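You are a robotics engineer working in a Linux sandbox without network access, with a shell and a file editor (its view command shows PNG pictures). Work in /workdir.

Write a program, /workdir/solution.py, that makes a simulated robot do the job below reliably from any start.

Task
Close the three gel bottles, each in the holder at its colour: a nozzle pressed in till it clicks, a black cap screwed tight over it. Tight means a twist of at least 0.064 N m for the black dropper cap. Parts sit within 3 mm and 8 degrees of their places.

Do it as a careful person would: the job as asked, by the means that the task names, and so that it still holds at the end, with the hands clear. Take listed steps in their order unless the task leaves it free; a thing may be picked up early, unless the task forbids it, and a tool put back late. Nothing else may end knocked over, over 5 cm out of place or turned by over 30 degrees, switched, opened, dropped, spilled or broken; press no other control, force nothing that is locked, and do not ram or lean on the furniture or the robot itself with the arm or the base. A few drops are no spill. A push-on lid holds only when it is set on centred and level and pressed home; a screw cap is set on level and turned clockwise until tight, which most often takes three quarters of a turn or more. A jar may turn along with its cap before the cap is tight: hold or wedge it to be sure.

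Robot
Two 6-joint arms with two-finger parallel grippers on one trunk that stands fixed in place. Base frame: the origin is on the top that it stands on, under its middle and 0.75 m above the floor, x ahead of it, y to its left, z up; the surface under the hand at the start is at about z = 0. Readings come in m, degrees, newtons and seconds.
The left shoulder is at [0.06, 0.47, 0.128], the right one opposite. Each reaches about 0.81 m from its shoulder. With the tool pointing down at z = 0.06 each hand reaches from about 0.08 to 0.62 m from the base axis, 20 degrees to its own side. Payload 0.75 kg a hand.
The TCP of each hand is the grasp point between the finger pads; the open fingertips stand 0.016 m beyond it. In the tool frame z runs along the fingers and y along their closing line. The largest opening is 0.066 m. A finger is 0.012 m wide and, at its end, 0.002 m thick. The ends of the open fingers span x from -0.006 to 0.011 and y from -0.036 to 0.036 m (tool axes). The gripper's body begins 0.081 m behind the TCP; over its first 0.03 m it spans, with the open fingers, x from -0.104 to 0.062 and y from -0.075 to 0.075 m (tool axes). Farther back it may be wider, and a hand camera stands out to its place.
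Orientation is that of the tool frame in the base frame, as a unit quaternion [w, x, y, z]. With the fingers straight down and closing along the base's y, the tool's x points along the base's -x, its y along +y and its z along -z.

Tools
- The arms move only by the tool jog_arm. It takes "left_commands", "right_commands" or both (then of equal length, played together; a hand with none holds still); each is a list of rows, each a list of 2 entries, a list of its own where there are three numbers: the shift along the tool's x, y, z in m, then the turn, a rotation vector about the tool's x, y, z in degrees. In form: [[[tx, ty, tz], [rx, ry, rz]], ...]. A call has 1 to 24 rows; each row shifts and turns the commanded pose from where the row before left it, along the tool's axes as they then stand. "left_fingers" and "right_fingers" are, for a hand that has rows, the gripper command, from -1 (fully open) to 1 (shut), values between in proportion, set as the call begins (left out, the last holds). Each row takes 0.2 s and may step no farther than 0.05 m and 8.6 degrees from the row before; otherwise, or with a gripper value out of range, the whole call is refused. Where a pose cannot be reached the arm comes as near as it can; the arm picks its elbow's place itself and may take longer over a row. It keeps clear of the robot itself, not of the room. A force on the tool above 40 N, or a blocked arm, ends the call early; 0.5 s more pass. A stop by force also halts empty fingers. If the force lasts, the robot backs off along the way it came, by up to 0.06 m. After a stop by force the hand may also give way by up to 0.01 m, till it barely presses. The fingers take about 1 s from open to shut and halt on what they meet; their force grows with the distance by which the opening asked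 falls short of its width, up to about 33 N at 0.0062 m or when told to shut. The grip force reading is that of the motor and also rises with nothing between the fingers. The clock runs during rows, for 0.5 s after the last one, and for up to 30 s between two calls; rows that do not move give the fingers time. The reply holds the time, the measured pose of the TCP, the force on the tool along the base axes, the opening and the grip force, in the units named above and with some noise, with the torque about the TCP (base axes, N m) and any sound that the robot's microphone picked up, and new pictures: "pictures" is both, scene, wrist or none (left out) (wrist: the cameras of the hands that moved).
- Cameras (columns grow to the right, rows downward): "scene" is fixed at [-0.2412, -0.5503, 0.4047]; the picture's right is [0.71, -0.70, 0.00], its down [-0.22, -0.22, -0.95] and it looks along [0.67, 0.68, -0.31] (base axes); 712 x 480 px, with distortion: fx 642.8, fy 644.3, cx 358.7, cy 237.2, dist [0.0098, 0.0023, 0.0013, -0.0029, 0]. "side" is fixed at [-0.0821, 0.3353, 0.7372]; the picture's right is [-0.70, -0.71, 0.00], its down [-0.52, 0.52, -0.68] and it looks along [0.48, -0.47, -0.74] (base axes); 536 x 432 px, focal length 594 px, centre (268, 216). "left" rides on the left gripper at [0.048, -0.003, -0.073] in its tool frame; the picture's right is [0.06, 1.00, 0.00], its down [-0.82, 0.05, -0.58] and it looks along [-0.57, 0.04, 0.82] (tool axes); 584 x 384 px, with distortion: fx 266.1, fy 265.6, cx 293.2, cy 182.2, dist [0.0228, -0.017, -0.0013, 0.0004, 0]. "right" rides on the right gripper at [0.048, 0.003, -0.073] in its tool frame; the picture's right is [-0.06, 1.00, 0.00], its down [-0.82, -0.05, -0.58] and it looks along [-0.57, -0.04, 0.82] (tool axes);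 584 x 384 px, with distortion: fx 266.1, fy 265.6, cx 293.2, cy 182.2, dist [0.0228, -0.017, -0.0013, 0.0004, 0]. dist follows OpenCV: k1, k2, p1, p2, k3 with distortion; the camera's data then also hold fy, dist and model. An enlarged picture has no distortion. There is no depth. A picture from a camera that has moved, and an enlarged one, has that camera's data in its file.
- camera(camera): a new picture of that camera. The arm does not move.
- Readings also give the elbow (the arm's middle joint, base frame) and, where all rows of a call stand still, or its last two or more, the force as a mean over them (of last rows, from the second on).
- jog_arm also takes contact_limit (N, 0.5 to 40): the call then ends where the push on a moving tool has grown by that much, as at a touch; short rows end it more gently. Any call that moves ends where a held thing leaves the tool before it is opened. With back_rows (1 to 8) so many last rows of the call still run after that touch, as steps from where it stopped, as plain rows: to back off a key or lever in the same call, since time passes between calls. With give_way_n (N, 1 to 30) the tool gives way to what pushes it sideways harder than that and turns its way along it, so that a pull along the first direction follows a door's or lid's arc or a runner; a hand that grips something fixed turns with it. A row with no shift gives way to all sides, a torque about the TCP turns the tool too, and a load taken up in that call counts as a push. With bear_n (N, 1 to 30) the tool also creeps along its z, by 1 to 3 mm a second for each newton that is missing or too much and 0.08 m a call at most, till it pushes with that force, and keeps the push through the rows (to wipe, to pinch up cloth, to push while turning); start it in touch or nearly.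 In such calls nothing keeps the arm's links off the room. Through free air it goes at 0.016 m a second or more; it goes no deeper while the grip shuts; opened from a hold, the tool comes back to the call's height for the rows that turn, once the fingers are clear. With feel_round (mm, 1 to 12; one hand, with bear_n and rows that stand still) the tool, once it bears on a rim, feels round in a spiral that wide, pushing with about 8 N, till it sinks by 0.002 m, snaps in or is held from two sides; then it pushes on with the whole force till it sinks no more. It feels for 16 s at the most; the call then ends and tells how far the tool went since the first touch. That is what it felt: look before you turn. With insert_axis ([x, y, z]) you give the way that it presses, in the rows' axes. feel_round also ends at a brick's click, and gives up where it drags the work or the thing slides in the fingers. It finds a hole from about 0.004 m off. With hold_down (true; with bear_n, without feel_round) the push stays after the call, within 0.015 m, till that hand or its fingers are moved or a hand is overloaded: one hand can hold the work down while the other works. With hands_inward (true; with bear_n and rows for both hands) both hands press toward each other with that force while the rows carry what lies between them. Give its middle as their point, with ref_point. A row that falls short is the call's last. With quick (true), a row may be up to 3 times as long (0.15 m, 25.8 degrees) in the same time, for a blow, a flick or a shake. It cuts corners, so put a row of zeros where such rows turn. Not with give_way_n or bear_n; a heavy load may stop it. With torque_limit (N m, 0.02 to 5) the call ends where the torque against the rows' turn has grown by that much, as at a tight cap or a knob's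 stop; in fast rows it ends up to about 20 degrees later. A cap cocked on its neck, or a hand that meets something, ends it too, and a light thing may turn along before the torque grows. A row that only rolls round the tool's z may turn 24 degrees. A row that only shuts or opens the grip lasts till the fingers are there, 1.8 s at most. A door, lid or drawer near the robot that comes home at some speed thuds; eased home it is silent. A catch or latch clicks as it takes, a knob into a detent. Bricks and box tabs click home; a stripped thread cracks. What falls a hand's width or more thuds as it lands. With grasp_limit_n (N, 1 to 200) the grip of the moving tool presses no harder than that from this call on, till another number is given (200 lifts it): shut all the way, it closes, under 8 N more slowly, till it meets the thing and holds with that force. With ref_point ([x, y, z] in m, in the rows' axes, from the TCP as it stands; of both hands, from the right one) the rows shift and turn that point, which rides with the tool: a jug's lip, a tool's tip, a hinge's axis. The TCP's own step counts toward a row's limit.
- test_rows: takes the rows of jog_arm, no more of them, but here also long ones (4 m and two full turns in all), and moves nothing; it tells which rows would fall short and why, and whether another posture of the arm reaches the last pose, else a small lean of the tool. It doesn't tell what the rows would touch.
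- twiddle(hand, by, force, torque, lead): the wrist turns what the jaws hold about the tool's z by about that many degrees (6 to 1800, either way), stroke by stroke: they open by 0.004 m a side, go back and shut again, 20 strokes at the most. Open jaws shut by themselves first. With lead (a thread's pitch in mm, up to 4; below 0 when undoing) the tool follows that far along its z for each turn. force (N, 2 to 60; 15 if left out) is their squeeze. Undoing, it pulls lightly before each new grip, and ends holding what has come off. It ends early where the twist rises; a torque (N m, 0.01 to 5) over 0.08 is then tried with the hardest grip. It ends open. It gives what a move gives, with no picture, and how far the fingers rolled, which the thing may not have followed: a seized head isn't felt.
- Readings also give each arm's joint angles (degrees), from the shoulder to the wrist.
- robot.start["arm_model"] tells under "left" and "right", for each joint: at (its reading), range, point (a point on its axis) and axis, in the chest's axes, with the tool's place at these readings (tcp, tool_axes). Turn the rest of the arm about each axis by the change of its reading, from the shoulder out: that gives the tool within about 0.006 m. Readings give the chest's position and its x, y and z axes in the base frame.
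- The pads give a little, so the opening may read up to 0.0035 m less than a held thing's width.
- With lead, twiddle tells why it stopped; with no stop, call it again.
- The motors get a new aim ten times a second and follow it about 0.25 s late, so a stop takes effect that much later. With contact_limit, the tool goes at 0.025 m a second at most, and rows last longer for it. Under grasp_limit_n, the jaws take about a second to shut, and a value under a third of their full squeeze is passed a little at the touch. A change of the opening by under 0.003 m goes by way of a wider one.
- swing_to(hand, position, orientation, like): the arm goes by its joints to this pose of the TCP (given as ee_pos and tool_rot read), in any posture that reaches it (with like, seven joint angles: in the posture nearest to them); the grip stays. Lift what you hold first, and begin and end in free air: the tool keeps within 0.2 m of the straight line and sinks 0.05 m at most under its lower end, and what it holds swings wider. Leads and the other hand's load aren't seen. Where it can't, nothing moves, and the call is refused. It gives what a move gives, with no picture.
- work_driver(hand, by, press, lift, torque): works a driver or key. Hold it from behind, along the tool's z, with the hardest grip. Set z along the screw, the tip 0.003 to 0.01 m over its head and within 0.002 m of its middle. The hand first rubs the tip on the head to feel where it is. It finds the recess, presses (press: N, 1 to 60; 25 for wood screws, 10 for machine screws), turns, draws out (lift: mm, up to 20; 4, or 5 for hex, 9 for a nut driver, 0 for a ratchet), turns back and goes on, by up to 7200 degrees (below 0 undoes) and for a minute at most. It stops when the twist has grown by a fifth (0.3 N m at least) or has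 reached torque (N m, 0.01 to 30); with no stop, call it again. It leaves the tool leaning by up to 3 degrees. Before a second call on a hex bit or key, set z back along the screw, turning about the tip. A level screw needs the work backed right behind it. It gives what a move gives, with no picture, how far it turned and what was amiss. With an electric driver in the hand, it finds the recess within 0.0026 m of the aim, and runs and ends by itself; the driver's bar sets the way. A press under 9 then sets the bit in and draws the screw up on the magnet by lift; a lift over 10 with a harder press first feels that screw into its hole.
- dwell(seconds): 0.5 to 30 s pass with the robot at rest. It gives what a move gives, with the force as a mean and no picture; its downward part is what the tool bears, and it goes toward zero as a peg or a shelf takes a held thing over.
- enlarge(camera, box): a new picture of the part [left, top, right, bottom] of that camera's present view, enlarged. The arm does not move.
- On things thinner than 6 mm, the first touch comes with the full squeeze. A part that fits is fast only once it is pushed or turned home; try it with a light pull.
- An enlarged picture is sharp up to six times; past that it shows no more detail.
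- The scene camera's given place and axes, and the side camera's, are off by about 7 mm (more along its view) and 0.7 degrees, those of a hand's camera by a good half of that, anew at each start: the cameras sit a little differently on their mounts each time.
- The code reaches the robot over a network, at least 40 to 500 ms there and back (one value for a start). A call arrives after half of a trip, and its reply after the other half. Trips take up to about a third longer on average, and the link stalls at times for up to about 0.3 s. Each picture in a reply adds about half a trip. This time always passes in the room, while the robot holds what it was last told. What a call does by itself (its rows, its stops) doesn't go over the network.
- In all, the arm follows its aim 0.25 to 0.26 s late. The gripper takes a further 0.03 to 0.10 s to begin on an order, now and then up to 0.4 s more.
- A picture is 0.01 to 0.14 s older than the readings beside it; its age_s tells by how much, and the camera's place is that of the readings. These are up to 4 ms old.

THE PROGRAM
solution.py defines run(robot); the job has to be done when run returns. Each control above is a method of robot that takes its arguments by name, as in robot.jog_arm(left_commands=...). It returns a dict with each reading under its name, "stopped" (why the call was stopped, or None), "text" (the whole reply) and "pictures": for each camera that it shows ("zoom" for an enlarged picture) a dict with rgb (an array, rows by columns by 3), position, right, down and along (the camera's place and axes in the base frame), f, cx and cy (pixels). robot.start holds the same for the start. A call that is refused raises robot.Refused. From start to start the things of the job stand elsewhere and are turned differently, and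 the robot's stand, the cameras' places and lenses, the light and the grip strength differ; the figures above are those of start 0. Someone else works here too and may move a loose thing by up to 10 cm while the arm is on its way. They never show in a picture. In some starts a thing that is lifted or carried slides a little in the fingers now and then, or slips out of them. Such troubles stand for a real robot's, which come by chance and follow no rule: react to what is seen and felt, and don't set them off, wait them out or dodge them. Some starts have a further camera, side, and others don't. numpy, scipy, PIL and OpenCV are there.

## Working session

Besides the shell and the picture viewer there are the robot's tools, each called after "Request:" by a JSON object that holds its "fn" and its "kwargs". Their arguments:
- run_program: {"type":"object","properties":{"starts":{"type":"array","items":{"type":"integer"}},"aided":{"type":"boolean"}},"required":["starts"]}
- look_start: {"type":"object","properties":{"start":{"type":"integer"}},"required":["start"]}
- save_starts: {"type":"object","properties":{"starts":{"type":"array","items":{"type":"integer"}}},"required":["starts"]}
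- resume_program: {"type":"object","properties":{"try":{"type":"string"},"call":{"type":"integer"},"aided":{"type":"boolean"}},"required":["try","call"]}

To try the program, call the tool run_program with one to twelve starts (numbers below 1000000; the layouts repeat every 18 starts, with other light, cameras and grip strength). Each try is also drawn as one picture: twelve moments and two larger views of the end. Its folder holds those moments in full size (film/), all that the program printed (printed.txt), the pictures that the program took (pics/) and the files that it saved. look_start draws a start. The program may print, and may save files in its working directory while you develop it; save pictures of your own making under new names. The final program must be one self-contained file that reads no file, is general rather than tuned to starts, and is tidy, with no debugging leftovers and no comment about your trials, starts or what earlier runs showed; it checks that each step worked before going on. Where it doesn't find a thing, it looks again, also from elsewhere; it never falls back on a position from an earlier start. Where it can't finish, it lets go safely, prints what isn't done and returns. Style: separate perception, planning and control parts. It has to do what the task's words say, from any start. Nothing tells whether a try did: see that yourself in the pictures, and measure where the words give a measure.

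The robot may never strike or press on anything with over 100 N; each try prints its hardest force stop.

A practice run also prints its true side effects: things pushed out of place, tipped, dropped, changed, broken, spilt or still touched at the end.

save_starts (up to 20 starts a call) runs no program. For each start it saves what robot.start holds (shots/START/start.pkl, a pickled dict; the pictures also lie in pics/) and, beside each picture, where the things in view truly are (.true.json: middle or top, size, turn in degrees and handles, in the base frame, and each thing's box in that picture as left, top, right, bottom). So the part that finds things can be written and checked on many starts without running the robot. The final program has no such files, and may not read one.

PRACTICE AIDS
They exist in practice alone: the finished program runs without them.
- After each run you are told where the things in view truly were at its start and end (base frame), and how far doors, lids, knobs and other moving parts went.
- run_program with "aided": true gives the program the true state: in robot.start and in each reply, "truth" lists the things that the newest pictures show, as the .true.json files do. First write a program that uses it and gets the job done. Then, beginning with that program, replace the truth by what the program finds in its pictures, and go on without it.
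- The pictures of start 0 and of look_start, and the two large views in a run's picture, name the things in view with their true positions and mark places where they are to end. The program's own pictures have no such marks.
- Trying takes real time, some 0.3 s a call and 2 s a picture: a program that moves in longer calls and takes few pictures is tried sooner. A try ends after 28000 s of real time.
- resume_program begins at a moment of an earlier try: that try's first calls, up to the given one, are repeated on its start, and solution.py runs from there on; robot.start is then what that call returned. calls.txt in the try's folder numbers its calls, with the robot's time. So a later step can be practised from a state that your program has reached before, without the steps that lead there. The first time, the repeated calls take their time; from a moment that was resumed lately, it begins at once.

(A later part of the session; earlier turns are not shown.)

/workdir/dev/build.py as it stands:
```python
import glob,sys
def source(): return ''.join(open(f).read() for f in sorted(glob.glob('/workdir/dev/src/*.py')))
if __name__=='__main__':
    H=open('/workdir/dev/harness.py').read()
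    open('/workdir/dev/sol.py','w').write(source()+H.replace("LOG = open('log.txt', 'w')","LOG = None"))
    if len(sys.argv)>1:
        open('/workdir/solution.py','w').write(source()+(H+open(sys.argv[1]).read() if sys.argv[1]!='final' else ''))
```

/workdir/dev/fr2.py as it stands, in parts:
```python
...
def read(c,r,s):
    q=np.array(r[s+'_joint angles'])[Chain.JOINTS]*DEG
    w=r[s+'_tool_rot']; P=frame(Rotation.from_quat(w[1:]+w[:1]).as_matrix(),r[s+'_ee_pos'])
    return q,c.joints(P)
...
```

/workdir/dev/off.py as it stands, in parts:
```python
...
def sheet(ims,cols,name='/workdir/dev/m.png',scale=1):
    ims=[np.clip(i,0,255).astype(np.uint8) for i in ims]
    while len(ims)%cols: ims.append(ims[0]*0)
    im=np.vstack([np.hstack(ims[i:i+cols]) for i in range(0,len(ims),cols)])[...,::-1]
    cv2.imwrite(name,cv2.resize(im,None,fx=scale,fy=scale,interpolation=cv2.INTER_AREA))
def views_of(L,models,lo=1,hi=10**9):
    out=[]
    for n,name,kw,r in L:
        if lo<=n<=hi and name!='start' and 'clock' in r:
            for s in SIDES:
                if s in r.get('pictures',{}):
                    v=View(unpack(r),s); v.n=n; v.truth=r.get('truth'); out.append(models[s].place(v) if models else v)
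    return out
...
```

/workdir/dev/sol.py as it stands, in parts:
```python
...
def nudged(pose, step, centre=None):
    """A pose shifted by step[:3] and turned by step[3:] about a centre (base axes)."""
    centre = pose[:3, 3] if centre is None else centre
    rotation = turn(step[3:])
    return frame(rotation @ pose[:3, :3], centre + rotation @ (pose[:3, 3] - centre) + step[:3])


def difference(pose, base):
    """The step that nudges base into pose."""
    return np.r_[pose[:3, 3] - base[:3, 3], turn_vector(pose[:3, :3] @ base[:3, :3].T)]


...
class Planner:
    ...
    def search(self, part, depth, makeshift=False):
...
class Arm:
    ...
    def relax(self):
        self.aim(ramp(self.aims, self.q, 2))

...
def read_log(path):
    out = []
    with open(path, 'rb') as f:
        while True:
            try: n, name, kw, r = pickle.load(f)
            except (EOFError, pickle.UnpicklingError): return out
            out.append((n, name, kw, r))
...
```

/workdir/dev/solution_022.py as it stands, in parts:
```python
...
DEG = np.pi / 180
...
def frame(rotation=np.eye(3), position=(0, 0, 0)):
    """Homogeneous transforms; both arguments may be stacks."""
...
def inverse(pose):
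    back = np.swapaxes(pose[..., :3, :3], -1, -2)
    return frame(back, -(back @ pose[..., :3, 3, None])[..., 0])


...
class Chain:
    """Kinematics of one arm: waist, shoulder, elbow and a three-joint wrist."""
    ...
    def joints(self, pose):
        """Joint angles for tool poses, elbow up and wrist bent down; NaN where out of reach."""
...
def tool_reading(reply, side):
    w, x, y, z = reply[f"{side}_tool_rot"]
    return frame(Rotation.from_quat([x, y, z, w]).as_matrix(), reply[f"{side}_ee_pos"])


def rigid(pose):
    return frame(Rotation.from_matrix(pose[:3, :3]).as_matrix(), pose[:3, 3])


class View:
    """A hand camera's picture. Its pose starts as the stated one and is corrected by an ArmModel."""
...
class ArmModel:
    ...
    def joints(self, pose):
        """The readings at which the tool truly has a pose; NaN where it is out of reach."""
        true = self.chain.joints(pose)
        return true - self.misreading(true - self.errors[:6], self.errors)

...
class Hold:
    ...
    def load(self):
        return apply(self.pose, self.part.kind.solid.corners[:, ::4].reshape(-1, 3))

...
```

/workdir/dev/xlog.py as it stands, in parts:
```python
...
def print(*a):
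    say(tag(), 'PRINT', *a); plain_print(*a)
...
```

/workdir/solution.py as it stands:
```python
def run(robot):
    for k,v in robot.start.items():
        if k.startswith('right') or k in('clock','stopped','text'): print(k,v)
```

Request:
{"fn": "resume_program", "kwargs": {"try": "023_start5007", "call": 268}}

```text
start 5007: the program ran to its end; ended at 569 s after 0 calls; force stops 0; side effects: none; picture: runs/026_start5007/film.png
truly, at the start (base frame, m): bottle holder middle [0.188, -0.002, 0.022], turned 35.0 degrees; green gel bottle middle [0.307, 0.141, 0.047], turned 86.0 degrees; red gel bottle middle [0.133, 0.152, 0.047], turned 91.0 degrees; blue gel bottle middle [0.236, 0.321, 0.038], turned 167.0 degrees; dropper nozzle middle [0.377, 0.043, 0.025], turned 81.0 degrees; dropper nozzle middle [0.377, -0.005, 0.016], turned -85.0 degrees; dropper nozzle middle [0.339, -0.07, 0.028], turned -86.0 degrees; black dropper cap middle [0.148, -0.172, 0.031], turned 145.0 degrees; black dropper cap middle [0.234, -0.303, 0.012], turned 179.0 degrees; black dropper cap middle [0.325, -0.142, 0.031], turned 44.0 degrees; grey project board middle [0.256, -0.028, 0.011], turned -86.0 degrees; leaflet middle [0.52, 0.019, 0.133], turned -89.0 degrees
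truly, at the end (base frame, m): bottle holder middle [0.188, -0.002, 0.022], turned 35.0 degrees; green gel bottle middle [0.135, -0.034, 0.053], turned 35.0 degrees; red gel bottle middle [0.176, 0.015, 0.053], turned 125.0 degrees; blue gel bottle middle [0.237, 0.036, 0.053], turned 35.0 degrees; dropper nozzle middle [0.236, 0.036, 0.098], turned 66.0 degrees; dropper nozzle middle [0.21, -0.09, 0.017], turned 55.0 degrees; dropper nozzle middle [0.199, -0.058, 0.017], turned 99.0 degrees; black dropper cap middle [0.147, -0.173, 0.031], turned 145.0 degrees; black dropper cap middle [0.234, -0.303, 0.012], turned 179.0 degrees; black dropper cap middle [0.325, -0.142, 0.031], turned 44.0 degrees; grey project board middle [0.256, -0.028, 0.011], turned -86.0 degrees; leaflet middle [0.524, 0.017, 0.133], turned -89.0 degrees
stopped None
text clock: 569.0
left_ee_pos: [0.2448, 0.4005, 0.2601]
left_tool_rot: [0.008, -0.014, 1.0, -0.002]
left_force: [-0.4, -0.5, 0.6]
left_wrist_torque: [-0.04, 0.02, 0.01]
left_opening: 0.0652
left_grasp_force: 0.1
left_joint angles: [20.8, -30.8, 0.0, 112.4, -0.2, 97.5, 22.3]
left_elbow: [-0.0376, 0.5067, 0.4173]
right_ee_pos: [0.1905, 0.0214, 0.1261]
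right_tool_rot: [0.018, -0.649, 0.76, -0.004]
right_force: [0.6, 4.2, -0.5]
right_wrist_torque: [0.22, -0.01, 0.01]
right_opening: 0.0
right_grasp_force: 24.0
right_joint angles: [75.8, 30.8, 0.0, 64.8, -1.6, 83.0, -5.0]
right_elbow: [0.1122, -0.2716, 0.3537]
right joints allow a turn about the tool's z of: [180.0, -170.0]
chest position: [-0.0, 0.0, 0.128]
chest axes: [[1.0, 0.0, 0.0], [0.0, 1.0, 0.0], [0.0, 0.0, 1.0]]
clock 569.0
right_ee_pos [0.1905, 0.0214, 0.1261]
right_tool_rot [0.018, -0.649, 0.76, -0.004]
right_force [0.6, 4.2, -0.5]
right_wrist_torque [0.22, -0.01, 0.01]
right_opening 0.0
right_grasp_force 24.0
right_joint angles [75.8, 30.8, 0.0, 64.8, -1.6, 83.0, -5.0]
right_elbow [0.1122, -0.2716, 0.3537]
right joints allow a turn about the tool's z of [180.0, -170.0]
```

```bash
cd /workdir && cp dev/solution_022.py solution.py && ls runs/023_start5007/pics | tail -14 | tr '\n' ' '; cat dev/off.py | head -40; cat > dev/t_5007.py <<'E'
from off import *
import json
L=read_log('../runs/024_start5007/log.pkl')
ch=Chain(L[0][3],'right')
for n,name,kw,r in L:
    if 253<=n<=272:
        q=ch.joints(tool_reading(r,'right'))
        rows=np.array(kw.get('right_commands',[[[0]*3]*2]))
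        print(n,r['clock'],(q/DEG).round(2),r['right_joint angles'],len(rows),(rows[:,0].sum(0)*1000).round(1),rows[:,1].sum(0).round(2), r['text'][:100] if 'short' in r['text'] or 'near' in r['text'] else '')
mount=View(L[0][3],'right').stated_mount
for f in ('289','296','298'):
    p=json.load(open(f'../runs/023_start5007/pics/{f}_right.json'))
    P=frame(np.array([p[a] for a in('right','down','along')]).T,p['position'])@inverse(mount)
    print(f,P[:3,3].round(4),(ch.joints(rigid(P))/DEG).round(1))
print(L[260][3]['text'])
E
cd dev && OMP_NUM_THREADS=1 python3 t_5007.py
```

```text
262_right.json 262_right.png 265_right.json 265_right.png 276_right.json 276_right.png 279_right.json 279_right.png 289_right.json 289_right.png 296_right.json 296_right.png 298_right.json 298_right.png import sys,pickle,glob,time; sys.path.insert(0,'/workdir/dev')
from sol import *
def crop(v,p,size=200,span=None,draw=True):
    c=v.project(p.middle); half=(span or p.kind.length*.75)*v.scale(p.middle); k=size/2/half
    A=np.array([[k,0,size/2-k*c[0]],[0,k,size/2-k*c[1]]]); im=cv2.warpAffine(v.image,A,(size,size),flags=cv2.INTER_CUBIC).clip(0,255).astype(np.uint8)
    for p in ([p] if draw is True else draw or []):
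        E=p.edges(v,p.pose); px,n=v.edge_pixels(p.pose,E)
        for i in range(len(px)):
            a,w=support(v,p.pose,E[[i]],.4e-3)[:,0]; u=px[i]*k+A[:,2]
            col=(0,0,255) if w==0 else (0,255,0) if a/w>.5 else (255,255,0) if a/w>0 else (255,0,255)
            cv2.circle(im,(int(u[0]*16),int(u[1]*16)),16,col,-1,cv2.LINE_AA,4)
    return im
def sheet(ims,cols,name='/workdir/dev/m.png',scale=1):
    ims=[np.clip(i,0,255).astype(np.uint8) for i in ims]
    while len(ims)%cols: ims.append(ims[0]*0)
    im=np.vstack([np.hstack(ims[i:i+cols]) for i in range(0,len(ims),cols)])[...,::-1]
    cv2.imwrite(name,cv2.resize(im,None,fx=scale,fy=scale,interpolation=cv2.INTER_AREA))
def views_of(L,models,lo=1,hi=10**9):
    out=[]
    for n,name,kw,r in L:
        if lo<=n<=hi and name!='start' and 'clock' in r:
            for s in SIDES:
                if s in r.get('pictures',{}):
                    v=View(unpack(r),s); v.n=n; v.truth=r.get('truth'); out.append(models[s].place(v) if models else v)
    return out
def truths(L):
    T={}
    for n,name,kw,r in L:
        for t in r.get('truth') or []: T.setdefault((t['name'],tuple(np.round(t['centre'],2))),t)
    return list(T.values())
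253 548.2 [ 49.63   1.   115.31  -2.69  62.44   2.54] [49.6, 1.0, 0.0, 115.3, -2.6, 62.5, 2.3] 1 [0. 0. 0.] [0. 0. 0.] 
254 553.4 [82.03 22.57 72.7  -4.35 82.83  4.77] [82.1, 22.6, 0.0, 72.7, -4.4, 82.8, 4.8] 15 [-125.9  235.6  -64.5] [  0.7   -1.79 -29.77] 
255 554.2 [82.04 22.59 72.66 -4.35 82.84  4.77] [82.1, 22.6, 0.0, 72.7, -4.4, 82.8, 4.8] 1 [0. 0. 0.] [0. 0. 0.] 
256 557.6 [82.08 17.41 82.29 -3.4  78.4   4.08] [82.0, 17.5, 0.0, 82.2, -3.4, 78.5, 4.0] 5 [26.9  0.5 -0.4] [-1.64 -0.86 -0.68] 
257 559.2 [82.05 18.98 83.95 -3.12 75.5   4.07] [82.0, 19.0, 0.0, 83.9, -3.1, 75.5, 3.9] 5 [-1.3  1.8 33. ] [-0.16  1.52  0.34] 
258 560.2 [81.95 18.93 84.05 -2.95 75.3   4.03] [81.9, 19.0, 0.0, 84.0, -3.0, 75.4, 3.9] 2 [-1.5  0.2 -8.1] [ 0.13 -0.99 -0.34] 
259 562.2 [81.92 18.89 83.92 -3.1  75.29  3.94] [81.9, 19.0, 0.0, 83.9, -3.1, 75.4, 3.8] 6 [-0.1 -0.8 -0. ] [ 0.22 -0.02 -0.06] 
260 564.0 [81.9  19.28 83.85 -3.04 75.7   3.91] [81.9, 19.3, 0.0, 83.9, -3.1, 75.7, 3.8] 6 [0.8 0.  1.4] [ 0.02  0.37 -0.01] 
261 565.9 [81.96 19.21 83.95 -3.28 75.11  3.88] [81.9, 19.3, 0.0, 83.8, -3.2, 75.2, 3.8] 6 [-0.4 -0.  -1.4] [-0.02 -0.3   0.01] 
262 567.7 [81.9  19.18 84.01 -2.88 75.65  3.86] [81.9, 19.3, 0.0, 83.9, -2.9, 75.7, 3.7] 6 [ 1.2  0.2 -0. ] [-0.06  0.34  0.02] 
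263 569.5 [81.9  19.22 83.65 -3.28 75.71  3.8 ] [81.9, 19.2, 0.0, 83.7, -3.3, 75.7, 3.7] 6 [-1.1 -0.5 -0. ] [ 0.15 -0.3  -0.04] 
264 571.3 [81.89 19.19 83.66 -3.2  75.82  3.76] [81.9, 19.2, 0.0, 83.6, -3.2, 75.8, 3.7] 6 [ 0.4  0.7 -0. ] [-0.19  0.12  0.05] 
265 573.1 [81.92 19.13 83.76 -2.78 75.55  3.7 ] [81.9, 19.2, 0.0, 83.6, -2.8, 75.7, 3.7] 6 [ 0.   0.5 -0. ] [-0.15  0.01  0.04] 
266 574.5 [81.93 19.92 83.69 -2.89 75.55  3.76] [81.9, 19.9, 0.0, 83.6, -2.9, 75.6, 3.6] 4 [ 0.5  0.7 13.4] [ 0.09  1.68 -0.09] 
267 575.9 [81.89 20.04 83.85 -2.9  75.43  3.73] [81.9, 20.1, 0.0, 83.8, -2.9, 75.5, 3.6] 4 [2.5 1.5 4.7] [-0.27  0.59 -0.01] 
268 577.3 [81.84 20.   84.17 -2.9  75.15  3.69] [81.8, 20.1, 0.0, 84.1, -3.0, 75.2, 3.6] 4 [ 0.3 -0.3  1.8] [ 0.01  0.16 -0.  ] 
269 578.7 [81.84 20.13 84.21 -2.91 75.15  3.86] [81.8, 20.1, 0.0, 84.2, -2.9, 75.2, 3.7] 4 [ 0.5 -0.4  1.3] [-0. -0.  0.] 
270 580.1 [81.84 20.13 84.21 -2.91 75.15  3.86] [81.8, 20.1, 0.0, 84.2, -2.9, 75.2, 3.7] 4 [0.2 0.  1.2] [0.02 0.16 0.16] 
271 581.5 [81.65 20.42 84.35 -2.51 74.98  3.74] [81.6, 20.5, 0.0, 84.3, -2.5, 75.0, 3.6] 4 [2.1 1.  6.2] [-0.2   0.92  0.03] 
272 582.6 [81.63 20.53 84.31 -2.51 74.9   3.73] [81.6, 20.5, 0.0, 84.3, -2.5, 74.9, 3.6] 2 [ -5.3  -1.9 -15.3] [-0.12 -2.4   0.15] 
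289 [ 0.29 -0.22  0.1 ] [ 49.8   1.2 114.9  -2.7  62.7   6.6]
296 [ 0.29 -0.22  0.1 ] [ 49.7   1.2 114.6  -2.9  62.6   5.8]
298 [ 0.14 -0.    0.16] [81.1 21.8 73.6 -1.6 81.9  2.8]
clock: 564.0
left_ee_pos: [0.2421, 0.4011, 0.2589]
left_tool_rot: [0.011, -0.016, 1.0, 0.003]
left_force: [0.5, 0.7, 0.2]
left_wrist_torque: [0.01, -0.05, -0.05]
left_opening: 0.0661
left_grasp_force: 0.1
left_joint angles: [21.5, -31.5, 0.0, 113.1, -0.7, 97.3, 23.2]
left_elbow: [-0.0372, 0.5085, 0.4157]
right_ee_pos: [0.134, -0.0243, 0.1238]
right_tool_rot: [0.025, -0.634, 0.773, -0.012]
right_force: [-0.8, -3.3, -1.3]
right_wrist_torque: [-0.01, -0.01, 0.02]
right_opening: 0.0124
right_grasp_force: 31.3
right_joint angles: [81.9, 19.3, 0.0, 83.9, -3.1, 75.7, 3.8]
right_elbow: [0.0817, -0.3144, 0.3929]
right joints allow a turn about the tool's z of: [170.0, -170.0]
chest position: [-0.0, 0.0, 0.128]
chest axes: [[1.0, 0.0, 0.0], [0.0, 1.0, 0.0], [0.0, 0.0, 1.0]]
```

```bash
cd /workdir && ls runs | awk -F_ '{print $1}' | uniq -c | tr '\n' ' '; cat > dev/noz_seq.py <<'E'
import re,sys,glob
for pat in sys.argv[1:]:
  for f in sorted(glob.glob(f'/workdir/runs/{pat}*/log.txt')):
    kind=None; seq=[]
    def flush():
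        global seq
        if seq: print(f.split('/')[3][4:],' '.join(seq))
        seq=[]
    for l in open(f):
        if 'PICK' in l: flush(); kind=l.split('PICK')[1].split()[0]; last='last' in l; st=False
        if kind=='nozzle' and last:
            if 'stack' in l: st=True
            m=re.search(r'trim .* -> \[(.*)\] calls (\d+)',l)
            if m and st: v=[float(x) for x in m[1].split()]; seq.append(f'| t{(v[0]**2+v[1]**2)**.5:.1f}')
            m=re.search(r'(press|lower) ([\d.]+) foot \[(.*?)\]',l)
            if m:
                v=[float(x) for x in m[3].split()]
                seq.append(f"{'L' if m[1]=='lower' else m[2]}:{v[2]:.1f}"+(f'({(v[0]**2+v[1]**2)**.5:.0f})' if (v[0]**2+v[1]**2)**.5>1.5 else '')+('*' if 'snap' in l else ''))
    flush()
E
python3 dev/noz_seq.py 019 020 021 024 | cut -c1-220
```

```text
      1 002       3 004       1 005      12 006       6 007       3 008       1 009       2 010       4 011       4 012       1 013       1 014       6 015       3 016       6 017      12 019       1 020      12 021      12 023       1 024       1 025       1 026 start901 | t0.4 L:9.1 3.5:7.6 3.5:7.2 9:4.5 13:0.5*
start901 | t0.5 L:7.9 3.5:7.5 9:2.7 13:1.0*
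start901 | t0.4 L:8.8 3.5:6.6 3.5:5.7 3.5:5.6 9:3.8 13:0.1*
start902 | t0.4 L:8.2 3.5:5.2 3.5:4.4 3.5:3.5 3.5:3.0 9:0.1*
start902 | t0.3 L:9.1 3.5:6.7 3.5:6.2 9:4.2 13:-0.4*
start902 | t0.4 L:8.6 3.5:5.4 3.5:4.2 3.5:3.7 9:1.0 13:-1.3*
start904 | t0.4 L:7.7 3.5:7.1 9:5.2 13:1.2*
start904 | t0.4 L:8.2 3.5:6.7 3.5:6.5 9:4.6 13:0.3*
start904 | t2.2 L:10.4 3.5:6.3 3.5:6.0(2) 9:2.0(2)*
start905 | t0.2 L:8.3 3.5:7.0 3.5:6.1 3.5:5.9 9:4.6 13:1.1*
start905 | t0.4 L:8.8 3.5:7.6 3.5:6.8 3.5:6.4 9:4.9 13:1.2*
start905 | t0.4 L:7.3 3.5:6.9 9:2.8 13:0.4*
start906 | t0.3 L:8.7 3.5:7.8 3.5:7.3 9:5.6 13:1.1*
start906 | t0.3 L:9.1 3.5:7.6 3.5:7.3 9:5.9 13:1.8*
start906 | t0.3 L:8.5 3.5:7.9 9:5.3 13:0.6*
start908 | t0.5 L:8.4 3.5:6.5 3.5:6.1 9:4.7 13:0.8(2)*
start908 | t0.2 L:8.8 3.5:6.9 3.5:6.1 3.5:6.0 9:4.5 13:0.7(2)*
start909 | t0.3 L:8.5 3.5:7.4(2) 3.5:5.9(4) 3.5:5.2(4) 9:4.5(5) 13:3.4(6) 17:1.8(7) 21:0.2(7) 25:-1.8(7)*
start909 | t0.5 L:8.9 3.5:8.2 9:6.2 13:1.2*
start912 | t0.1 L:7.9 3.5:6.4 3.5:6.4 9:5.0 13:0.7*
start912 | t0.4 L:9.2 3.5:7.7 3.5:6.8 3.5:6.6 9:4.1 13:0.2*
start913 | t0.2 L:5.8 3.5:3.2(2) 3.5:3.0(2) 9:2.8(2) 13:2.6(3) 17:1.9(3) 21:-0.7(4) 25:-0.8(5)
start913 | t0.4 L:8.0 3.5:7.1 3.5:6.6 9:5.3 13:1.3*
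start914 | t0.3 L:7.4 3.5:6.0 3.5:5.0 3.5:4.8 9:2.2 13:-0.3*
start914 | t0.4 L:7.9 3.5:6.7 3.5:6.0 3.5:5.8 9:4.2(2) 13:0.3(2)*
start914 | t0.2 L:8.0 3.5:6.3 3.5:6.2 9:4.5 13:1.9(2) 17:-0.4(2)*
start915 | t0.7 L:7.9 3.5:6.8 3.5:6.0 3.5:5.9 9:2.2*
start915 | t0.3 L:9.1 3.5:8.0 3.5:6.1 3.5:6.0 9:4.7 13:1.1(2)*
start915 | t0.3 L:7.8 3.5:7.0 3.5:6.7 9:4.2(2) 13:-1.5(4)*
start916 | t0.5 L:8.4 3.5:6.8 3.5:6.5 9:5.4 13:0.9*
start916 | t0.4 L:7.1 3.5:5.6 3.5:4.0 3.5:3.8 9:-1.0*
start916 | t0.4 L:8.7 3.5:7.8 3.5:6.4 3.5:6.1 9:5.2 13:1.4*
start1081 | t1.4 L:10.0 3.5:8.3 3.5:7.8 9:5.4 13:0.7*
start1081 | t0.3 L:8.4 3.5:7.0 3.5:6.0 3.5:5.8 9:5.2 13:2.3 17:0.4*
start1081 | t0.2 L:8.4 3.5:7.4 3.5:6.6 3.5:6.5 9:5.3 13:1.0(2)*
start1082 | t1.7 L:8.8 3.5:6.4(3) 3.5:5.4(3) 3.5:5.4(3) 9:3.7(4) 13:0.2(5)*
start1082 | t1.6 L:8.1(2) 3.5:4.7 3.5:3.9 3.5:2.9 3.5:2.6 9:0.2 13:-1.9*
start1082 | t0.4 L:7.8 3.5:4.1 3.5:2.2 3.5:1.7 9:-1.2 13:-4.4(2)*
start1083 | t0.9 L:8.7 3.5:7.7 3.5:6.6 3.5:6.4 9:3.9 13:0.1*
start1083 | t0.2 L:8.3 3.5:5.9 3.5:5.6 9:4.1 13:0.1*
start1083 | t1.2 L:8.3 3.5:6.7 3.5:5.7 3.5:5.5 9:3.9 13:0.2(2)*
start1087 | t0.4 L:7.8 3.5:6.7 3.5:5.5 3.5:5.4 9:4.4 13:-0.0*
start1087 | t0.4 L:8.5 3.5:7.4 3.5:6.1 3.5:6.0 9:5.0 13:0.9(2)*
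start1087 | t0.2 L:8.2 3.5:7.4 3.5:7.1 9:5.5 13:2.3 17:0.3*
start1090 | t0.3 L:8.2 3.5:6.3 3.5:6.2 9:1.0*
start1090 | t0.1 L:7.3 3.5:5.3 3.5:5.0 9:2.7 13:-1.5*
start1090 | t0.4 L:9.8 3.5:8.1 3.5:7.1 3.5:7.0 9:3.9*
start734 | t0.5 L:7.4 3.5:4.6 3.5:4.5 9:2.7 13:-0.7(2)*
start734 | t0.9 L:8.3 3.5:6.1 3.5:5.8(2) 9:4.2(2) 13:-0.8(2)*
start734 | t0.9 L:6.4 3.5:5.6 3.5:5.1 9:4.0 13:0.7 17:-1.2*
start906 | t0.2 L:7.2 3.5:5.9 3.5:5.5 9:4.0 13:0.2*
start906 | t0.4 L:7.9 3.5:6.5 3.5:6.5 9:5.2 13:1.7*
start906 | t0.2 L:7.1 3.5:5.5 3.5:4.8 9:2.3 13:-1.4*
start908 | t0.5 L:9.6 3.5:5.3 3.5:3.2 3.5:3.2 9:2.2(2) 13:-2.0(2)*
start908 | t0.4 L:7.4 3.5:6.6 3.5:6.4 9:4.4(2) 13:0.3(2)*
start908 | t0.2 L:8.1 3.5:6.4 3.5:6.1 9:4.1 13:0.2*
start909 | t0.2 L:7.9 3.5:7.2 3.5:6.2 3.5:5.4 3.5:5.3 9:3.4 13:0.7*
start909 | t1.4 L:8.9 3.5:6.5 3.5:5.6 3.5:5.4 9:2.2*
start909 | t0.3 L:9.8 3.5:8.4 3.5:8.3 9:4.6(2) 13:0.4(3)*
start912 | t0.4 L:9.0 3.5:7.4 3.5:7.1 9:5.1 13:0.9*
start912 | t0.5 L:8.2 3.5:6.3 3.5:5.2 3.5:4.8 9:3.5 13:-1.1*
start912 | t0.3 L:8.2 3.5:6.6 3.5:6.5 9:5.2 13:0.8(3)*
start913 | t0.1 L:7.6 3.5:6.7(2) 3.5:5.7(3) 3.5:5.2(3) 9:4.2(4) 13:0.4(5)*
start913 | t0.2 L:8.9 3.5:7.7 3.5:7.4 9:5.2 13:1.1*
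start913 | t0.4 L:9.2 3.5:7.4 3.5:6.3 3.5:5.6 9:4.7 13:1.5*
start916 | t0.2 L:8.7 3.5:6.2 3.5:5.8 9:4.7 13:0.6*
start916 | t0.4 L:8.0 3.5:5.8 3.5:5.7 9:3.0 13:0.7(2)*
start916 | t0.4 L:7.2 3.5:6.0 3.5:5.4 9:1.8 13:-0.2*
start5007 | t0.4 L:9.4 3.5:7.9(2) 3.5:7.7(2) 9:5.8(3) 13:1.5(5)*
start5007 | t0.4 L:7.6 3.5:5.6 3.5:4.6 3.5:4.3 9:1.1 13:-3.0*
start5007 | t1.4 L:8.5 3.5:6.7 3.5:5.4 3.5:4.2 3.5:4.2 9:1.3*
```

```bash
cd /workdir && cat > dev/ed.py <<'E'
def sub(f,a,b):
    f='/workdir/dev/src/'+f+'.py' if '/' not in f else f
    s=open(f).read(); assert s.count(a)==1,(f,a,s.count(a)); open(f,'w').write(s.replace(a,b))
E
cd dev && python3 - <<'E'
from ed import sub
sub('00_head','''def heading(pose):''','''def line(start, end, step, angle):
    """Poses that lead straight from one pose to another, in steps shorter than a length and an angle."""
    change = difference(end, start)
    count = int(max(np.linalg.norm(change[:3]) / step, np.linalg.norm(change[3:]) / angle)) + 1
    return np.array([nudged(start, change * share) for share in np.arange(1, count + 1) / count])


def heading(pose):''')
sub('30_planning','''    change = difference(end, start)
    count = int(max(np.linalg.norm(change[:3]) / step, np.linalg.norm(change[3:]) / (step * 8))) + 1
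    return model.joints(np.array([nudged(start, change * share) for share in np.arange(1, count + 1) / count]))
''','''    return model.joints(line(start, end, step, 8 * step))
''')
sub('40_control','''for q in (self.aims, *aims)]))
''','''for q in (self.aims, *aims)]))
        poses = np.concatenate([poses[:1]] + [line(*ends, *LONGEST_ROW) for ends in zip(poses, poses[1:])])
''')
sub('40_control','''STILL = [[0, 0, 0], [0, 0, 0]]
''','''STILL = [[0, 0, 0], [0, 0, 0]]
LONGEST_ROW = (49 * MM, 8.5 * DEG)
''')
sub('50_job','''                hold.engaged = True
                return
        raise''','''                hold.engaged = True
                return
            arm.relax()
        raise''')
sub('20_perception','''    lines = [cv2.line(np.zeros((45, 45), np.uint8), 22 - end, 22 + end, 1) for end in ends]
    return np.float32(np.max([cv2.dilate(cv2.erode(layer, line), line[::-1, ::-1]) for line in lines], 0))''','''    bars = [cv2.line(np.zeros((45, 45), np.uint8), 22 - end, 22 + end, 1) for end in ends]
    return np.float32(np.max([cv2.dilate(cv2.erode(layer, bar), bar[::-1, ::-1]) for bar in bars], 0))''')
E
grep -n "\bline\b" src/*.py; cat expo.py; cat t_sur.py; ls sv | head -80 | tr '\n' ' '
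```

```text
src/00_head.py:104:def line(start, end, step, angle):
src/10_things.py:43:    """Evenly spaced points on a line through corners, with their tangents and the stretch they lie on."""
src/20_perception.py:106:    """Model points, and for each the line in a picture that it should lie on."""
src/20_perception.py:612:    bars = [cv2.line(np.zeros((45, 45), np.uint8), 22 - end, 22 + end, 1) for end in ends]
src/30_planning.py:134:    """Readings that take the tool in a straight line from one pose to another."""
src/30_planning.py:135:    return model.joints(line(start, end, step, 8 * step))
src/40_control.py:96:        poses = np.concatenate([poses[:1]] + [line(*ends, *LONGEST_ROW) for ends in zip(poses, poses[1:])])
src/40_control.py:118:        """Move the tool in a straight line."""
src/40_control.py:125:        """Move the tool in a straight line, and give way if it is held up by something."""
src/40_control.py:132:        """Move the tool in a straight line as far as the arm reaches."""
import glob,cv2,numpy as np,os
R={}
for f in glob.glob('/workdir/shots/*/pics/000_*.png')+glob.glob('/workdir/runs/*/pics/000_*.png'):
    cam=f.split('_')[-1][:-4]; st=f.split('/')[3].split('start')[-1]
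    if (st,cam) in R: continue
    im=cv2.imread(f); R[st,cam]=(np.median(im.max(2)),(im.min(2)>248).mean(),np.percentile(im.max(2),90))
for cam in ('left','right','scene','side'):
    v=sorted((x[0],x[1],s) for (s,c),x in R.items() if c==cam)
    print(cam,len(v),'median pct',np.percentile([x[0] for x in v],[0,5,25,50,75,95,100]),'dark',[(s,int(m)) for m,w,s in v[:3]],'clipped',[(s,round(float(w),2)) for m,w,s in sorted(v,key=lambda x:-x[1])[:6]])
from surveys import *
def report(parts,truth):
    out=[]
    for t in truth:
        if not any(k in t['name'] for k in('gel','nozzle','cap')): continue
        c=[p for p in parts if p.kind.name in t['name'] and (p.colour or '') in t['name']]
        p=min(c,key=lambda p:np.linalg.norm(apply(p.pose,UP*p.kind.length/2)-t['at']),default=None)
        e=(apply(p.pose,UP*p.kind.length/2)-t['at'])*1000 if p else np.ones(3)*999
        bad=np.linalg.norm(e)>4 or abs(lean(p.pose)/DEG-t['tilt'])>5
        out.append(f"{t['name'].split()[-1][0]}{p.score if p else 0:.2f}"+(f"/{t['tilt']}:{lean(p.pose)/DEG if p else 0:.0f}" if t['tilt'] or bad else '')+(f" BAD{e.round(0)}" if bad else ''))
    return ' '.join(out)
parked={s:frame(DOWN,(.24,g*.4,.26)) for s,g in zip(SIDES,(1,-1))}
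def plan(models,sc):
    out=[]
    for kind in KINDS:
        for c,p in zip(sc.lacking(kind),[p for p in sc.loose if p.kind is kind]):
            c=p.colour or c; seat=sc.seat(kind,c); txt=kind.name[0]+':'; plain=p.upright
            for n in range(4):
                P=Planner(models,sc,p,c,parked); m=P.next_move()
                if m is None: txt+='NONE'; plain=False; break
                g=frame(about(2,m.spin))@m.grip; T=unspun(m.target,g); a=p.pose@g; b=T@g; M=models[m.side]
                load=apply(inverse(g),kind.solid.corners[:,::4].reshape(-1,3))
                r=route(M,Room(sc,[p]),M.joints(shifted(a,UP*HOVER)),M.joints(shifted(b,UP*HOVER)),kind.width,load)
                x=('' if r else 'NOROUTE')+('' if P.resting_place(m.side,g,m.opening) is not None else 'NOREST')
                txt+=f"{m.side[0]}{m.cost:.1f}"+(f"/{m.slant/DEG:.0f}>{lean(m.target)/DEG:.0f}h{apply(g,UP*GRIP_DEPTH)[2]*1000:.0f}o{m.opening*1000:.0f}" if not m.last else '')+x+','
                p.pose=T if lean(T)>.5 else level_frame(*T[:3,3],heading(T))
                plain&=m.last and not x
                if m.last: break
            p.pose=seat; sc.loose.remove(p); sc.stacks[c].append(p)
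            if not plain: out.append(txt)
    return ' '.join(out)
if __name__=='__main__':
  for run in RUNS[int(sys.argv[1])::2]:
    if not os.path.exists('/workdir/dev/sv/'+run[-12:]+'.pkl'): continue
    models,views,sc,truth=get(run); sc.loose=[]; t0=time.process_time()
    review(sc,views)
    print(run[-3:],report(sc.loose,truth),'t',round(time.process_time()-t0),'||',plan(models,sc),flush=True)
006_start108.pkl 006_start109.pkl 006_start110.pkl 006_start111.pkl 006_start112.pkl 006_start113.pkl 006_start114.pkl 006_start115.pkl 006_start116.pkl 006_start117.pkl 006_start118.pkl 006_start119.pkl 007_start120.pkl 007_start122.pkl 007_start123.pkl 007_start124.pkl 007_start125.pkl 008_start216.pkl 015_start361.pkl 015_start363.pkl 015_start367.pkl 015_start370.pkl 015_start371.pkl 015_start374.pkl 017_start720.pkl 017_start723.pkl 017_start727.pkl 017_start730.pkl 017_start734.pkl 
```

```bash
cd /workdir/dev && python3 build.py && cat surveys.py && cat > t_731.py <<'E'
from off import *
L=read_log('../runs/017_start731/log.pkl')
V=views_of(L,None)
print(len(V),[(v.n,v.side[0]) for v in V])
R=[v for v in V if v.side=='right'][:8]; Lf=[v for v in V if v.side=='left'][:1]
sheet([v.image for v in R+Lf],3,scale=.72)
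E
OMP_NUM_THREADS=1 python3 t_731.py; python3 expo.py
```

```text
from off import *
import t_cal
def raw(run):
    if run[-12:-9] in ('006','007'):
        return t_cal.load(run+'/log.pkl')
    L=read_log(run+'/log.pkl'); start=unpack(L[0][3]); models={s:ArmModel(start,s) for s in SIDES}
    V=views_of(L,None)[:20]
    return models,V,truths([l for l in L if l[0]<=V[-1].n])
def get(run):
    models,poses,sc,G=restore('/workdir/dev/sv/'+run[-12:]+'.pkl',None)
    _,views,truth=raw(run)
    for v,P in zip(views,poses): models[v.side].place(v); v.pose=P
    for t in truth: t['at']=apply(inverse(G),t['centre'])
    return models,views,sc,truth
RUNS=[r for p in ('006_*','007_*','008_start216','015_*','017_start7[23][0347]') for r in sorted(glob.glob('/workdir/runs/'+p))]
if __name__=='__main__':
    os.makedirs('/workdir/dev/sv',exist_ok=True)
    for run in [r for r in RUNS if not os.path.exists('/workdir/dev/sv/'+r[-12:]+'.pkl')][int(sys.argv[1])::2]:
        models,views,truth=raw(run); c=Calibration(models,views); sc=c.solve()
        t=[t for t in truth if 'board' in t['name']]
        if sc is None or not t: print(run,'skip',sc is None); continue
        t=t[0]; G=level_frame(*t['centre'][:2],0,t['yaw']*DEG)@inverse(sc.board)
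        for kind,col,n in sc.missing():
            if kind is not NOZZLE: sc.loose+=find_parts(kind,col,n,views,sc)
        with open('/workdir/dev/sv/'+run[-12:]+'.pkl','wb') as f: Pick(f).dump((0,(models,[v.pose for v in views],sc,G)))
        print(run[-12:],round(c.agreement(),2),[round(p.score,2) for p in sc.loose],flush=True)
56 [(3, 'l'), (5, 'l'), (7, 'l'), (9, 'l'), (11, 'l'), (13, 'l'), (15, 'l'), (17, 'l'), (20, 'r'), (22, 'r'), (24, 'r'), (26, 'r'), (28, 'r'), (30, 'r'), (32, 'r'), (34, 'r'), (37, 'r'), (39, 'r'), (42, 'l'), (44, 'l'), (47, 'l'), (49, 'l'), (51, 'l'), (53, 'l'), (55, 'l'), (57, 'l'), (59, 'l'), (62, 'r'), (64, 'r'), (66, 'r'), (68, 'r'), (70, 'r'), (72, 'r'), (74, 'r'), (76, 'r'), (78, 'r'), (81, 'l'), (83, 'l'), (86, 'l'), (88, 'l'), (90, 'l'), (92, 'l'), (94, 'l'), (96, 'l'), (98, 'l'), (101, 'r'), (103, 'r'), (105, 'r'), (107, 'r'), (109, 'r'), (111, 'r'), (113, 'r'), (115, 'r'), (117, 'r'), (120, 'l'), (122, 'l')]
left 141 median pct [117. 133. 144. 156. 168. 189. 215.] dark [('0', 117), ('2018', 128), ('1', 129)] clipped [('6', 0.06), ('908', 0.05), ('18', 0.05), ('3005', 0.04), ('24', 0.03), ('5011', 0.03)]
right 141 median pct [117. 132. 145. 158. 167. 188. 254.] dark [('2001', 117), ('2009', 117), ('730', 127)] clipped [('731', 0.42), ('5005', 0.23), ('121', 0.13), ('14', 0.1), ('2013', 0.08), ('734', 0.06)]
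scene 141 median pct [ 94. 119. 131. 142. 156. 182. 226.] dark [('1000', 94), ('2000', 102), ('2005', 112)] clipped [('6', 0.07), ('29', 0.05), ('3', 0.05), ('3018', 0.05), ('25', 0.04), ('5004', 0.04)]
side 141 median pct [106. 129. 143. 156. 166. 188. 217.] dark [('731', 106), ('2018', 107), ('2', 121)] clipped [('2015', 0.05), ('2009', 0.04), ('367', 0.03), ('10', 0.02), ('1087', 0.02), ('25', 0.02)]
```

View /workdir/dev/m.png

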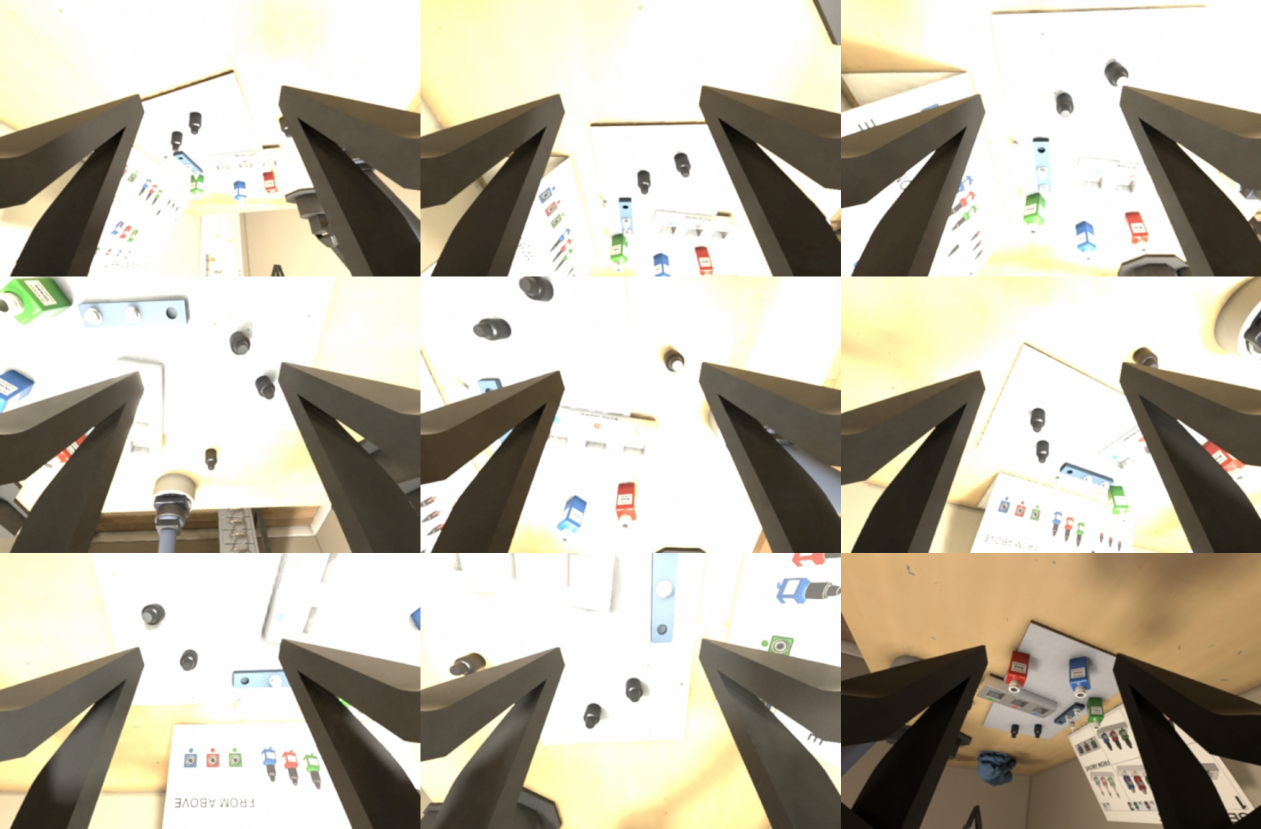

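```bash
cd /workdir && python3 dev/build.py dev/xlog.py && cp solution.py dev/solution_027.py && df -h /workdir | tail -1 && du -sh runs
```

```text
/dev/vda        252G  6.2G   75G   8% /
3.6G	runs
```

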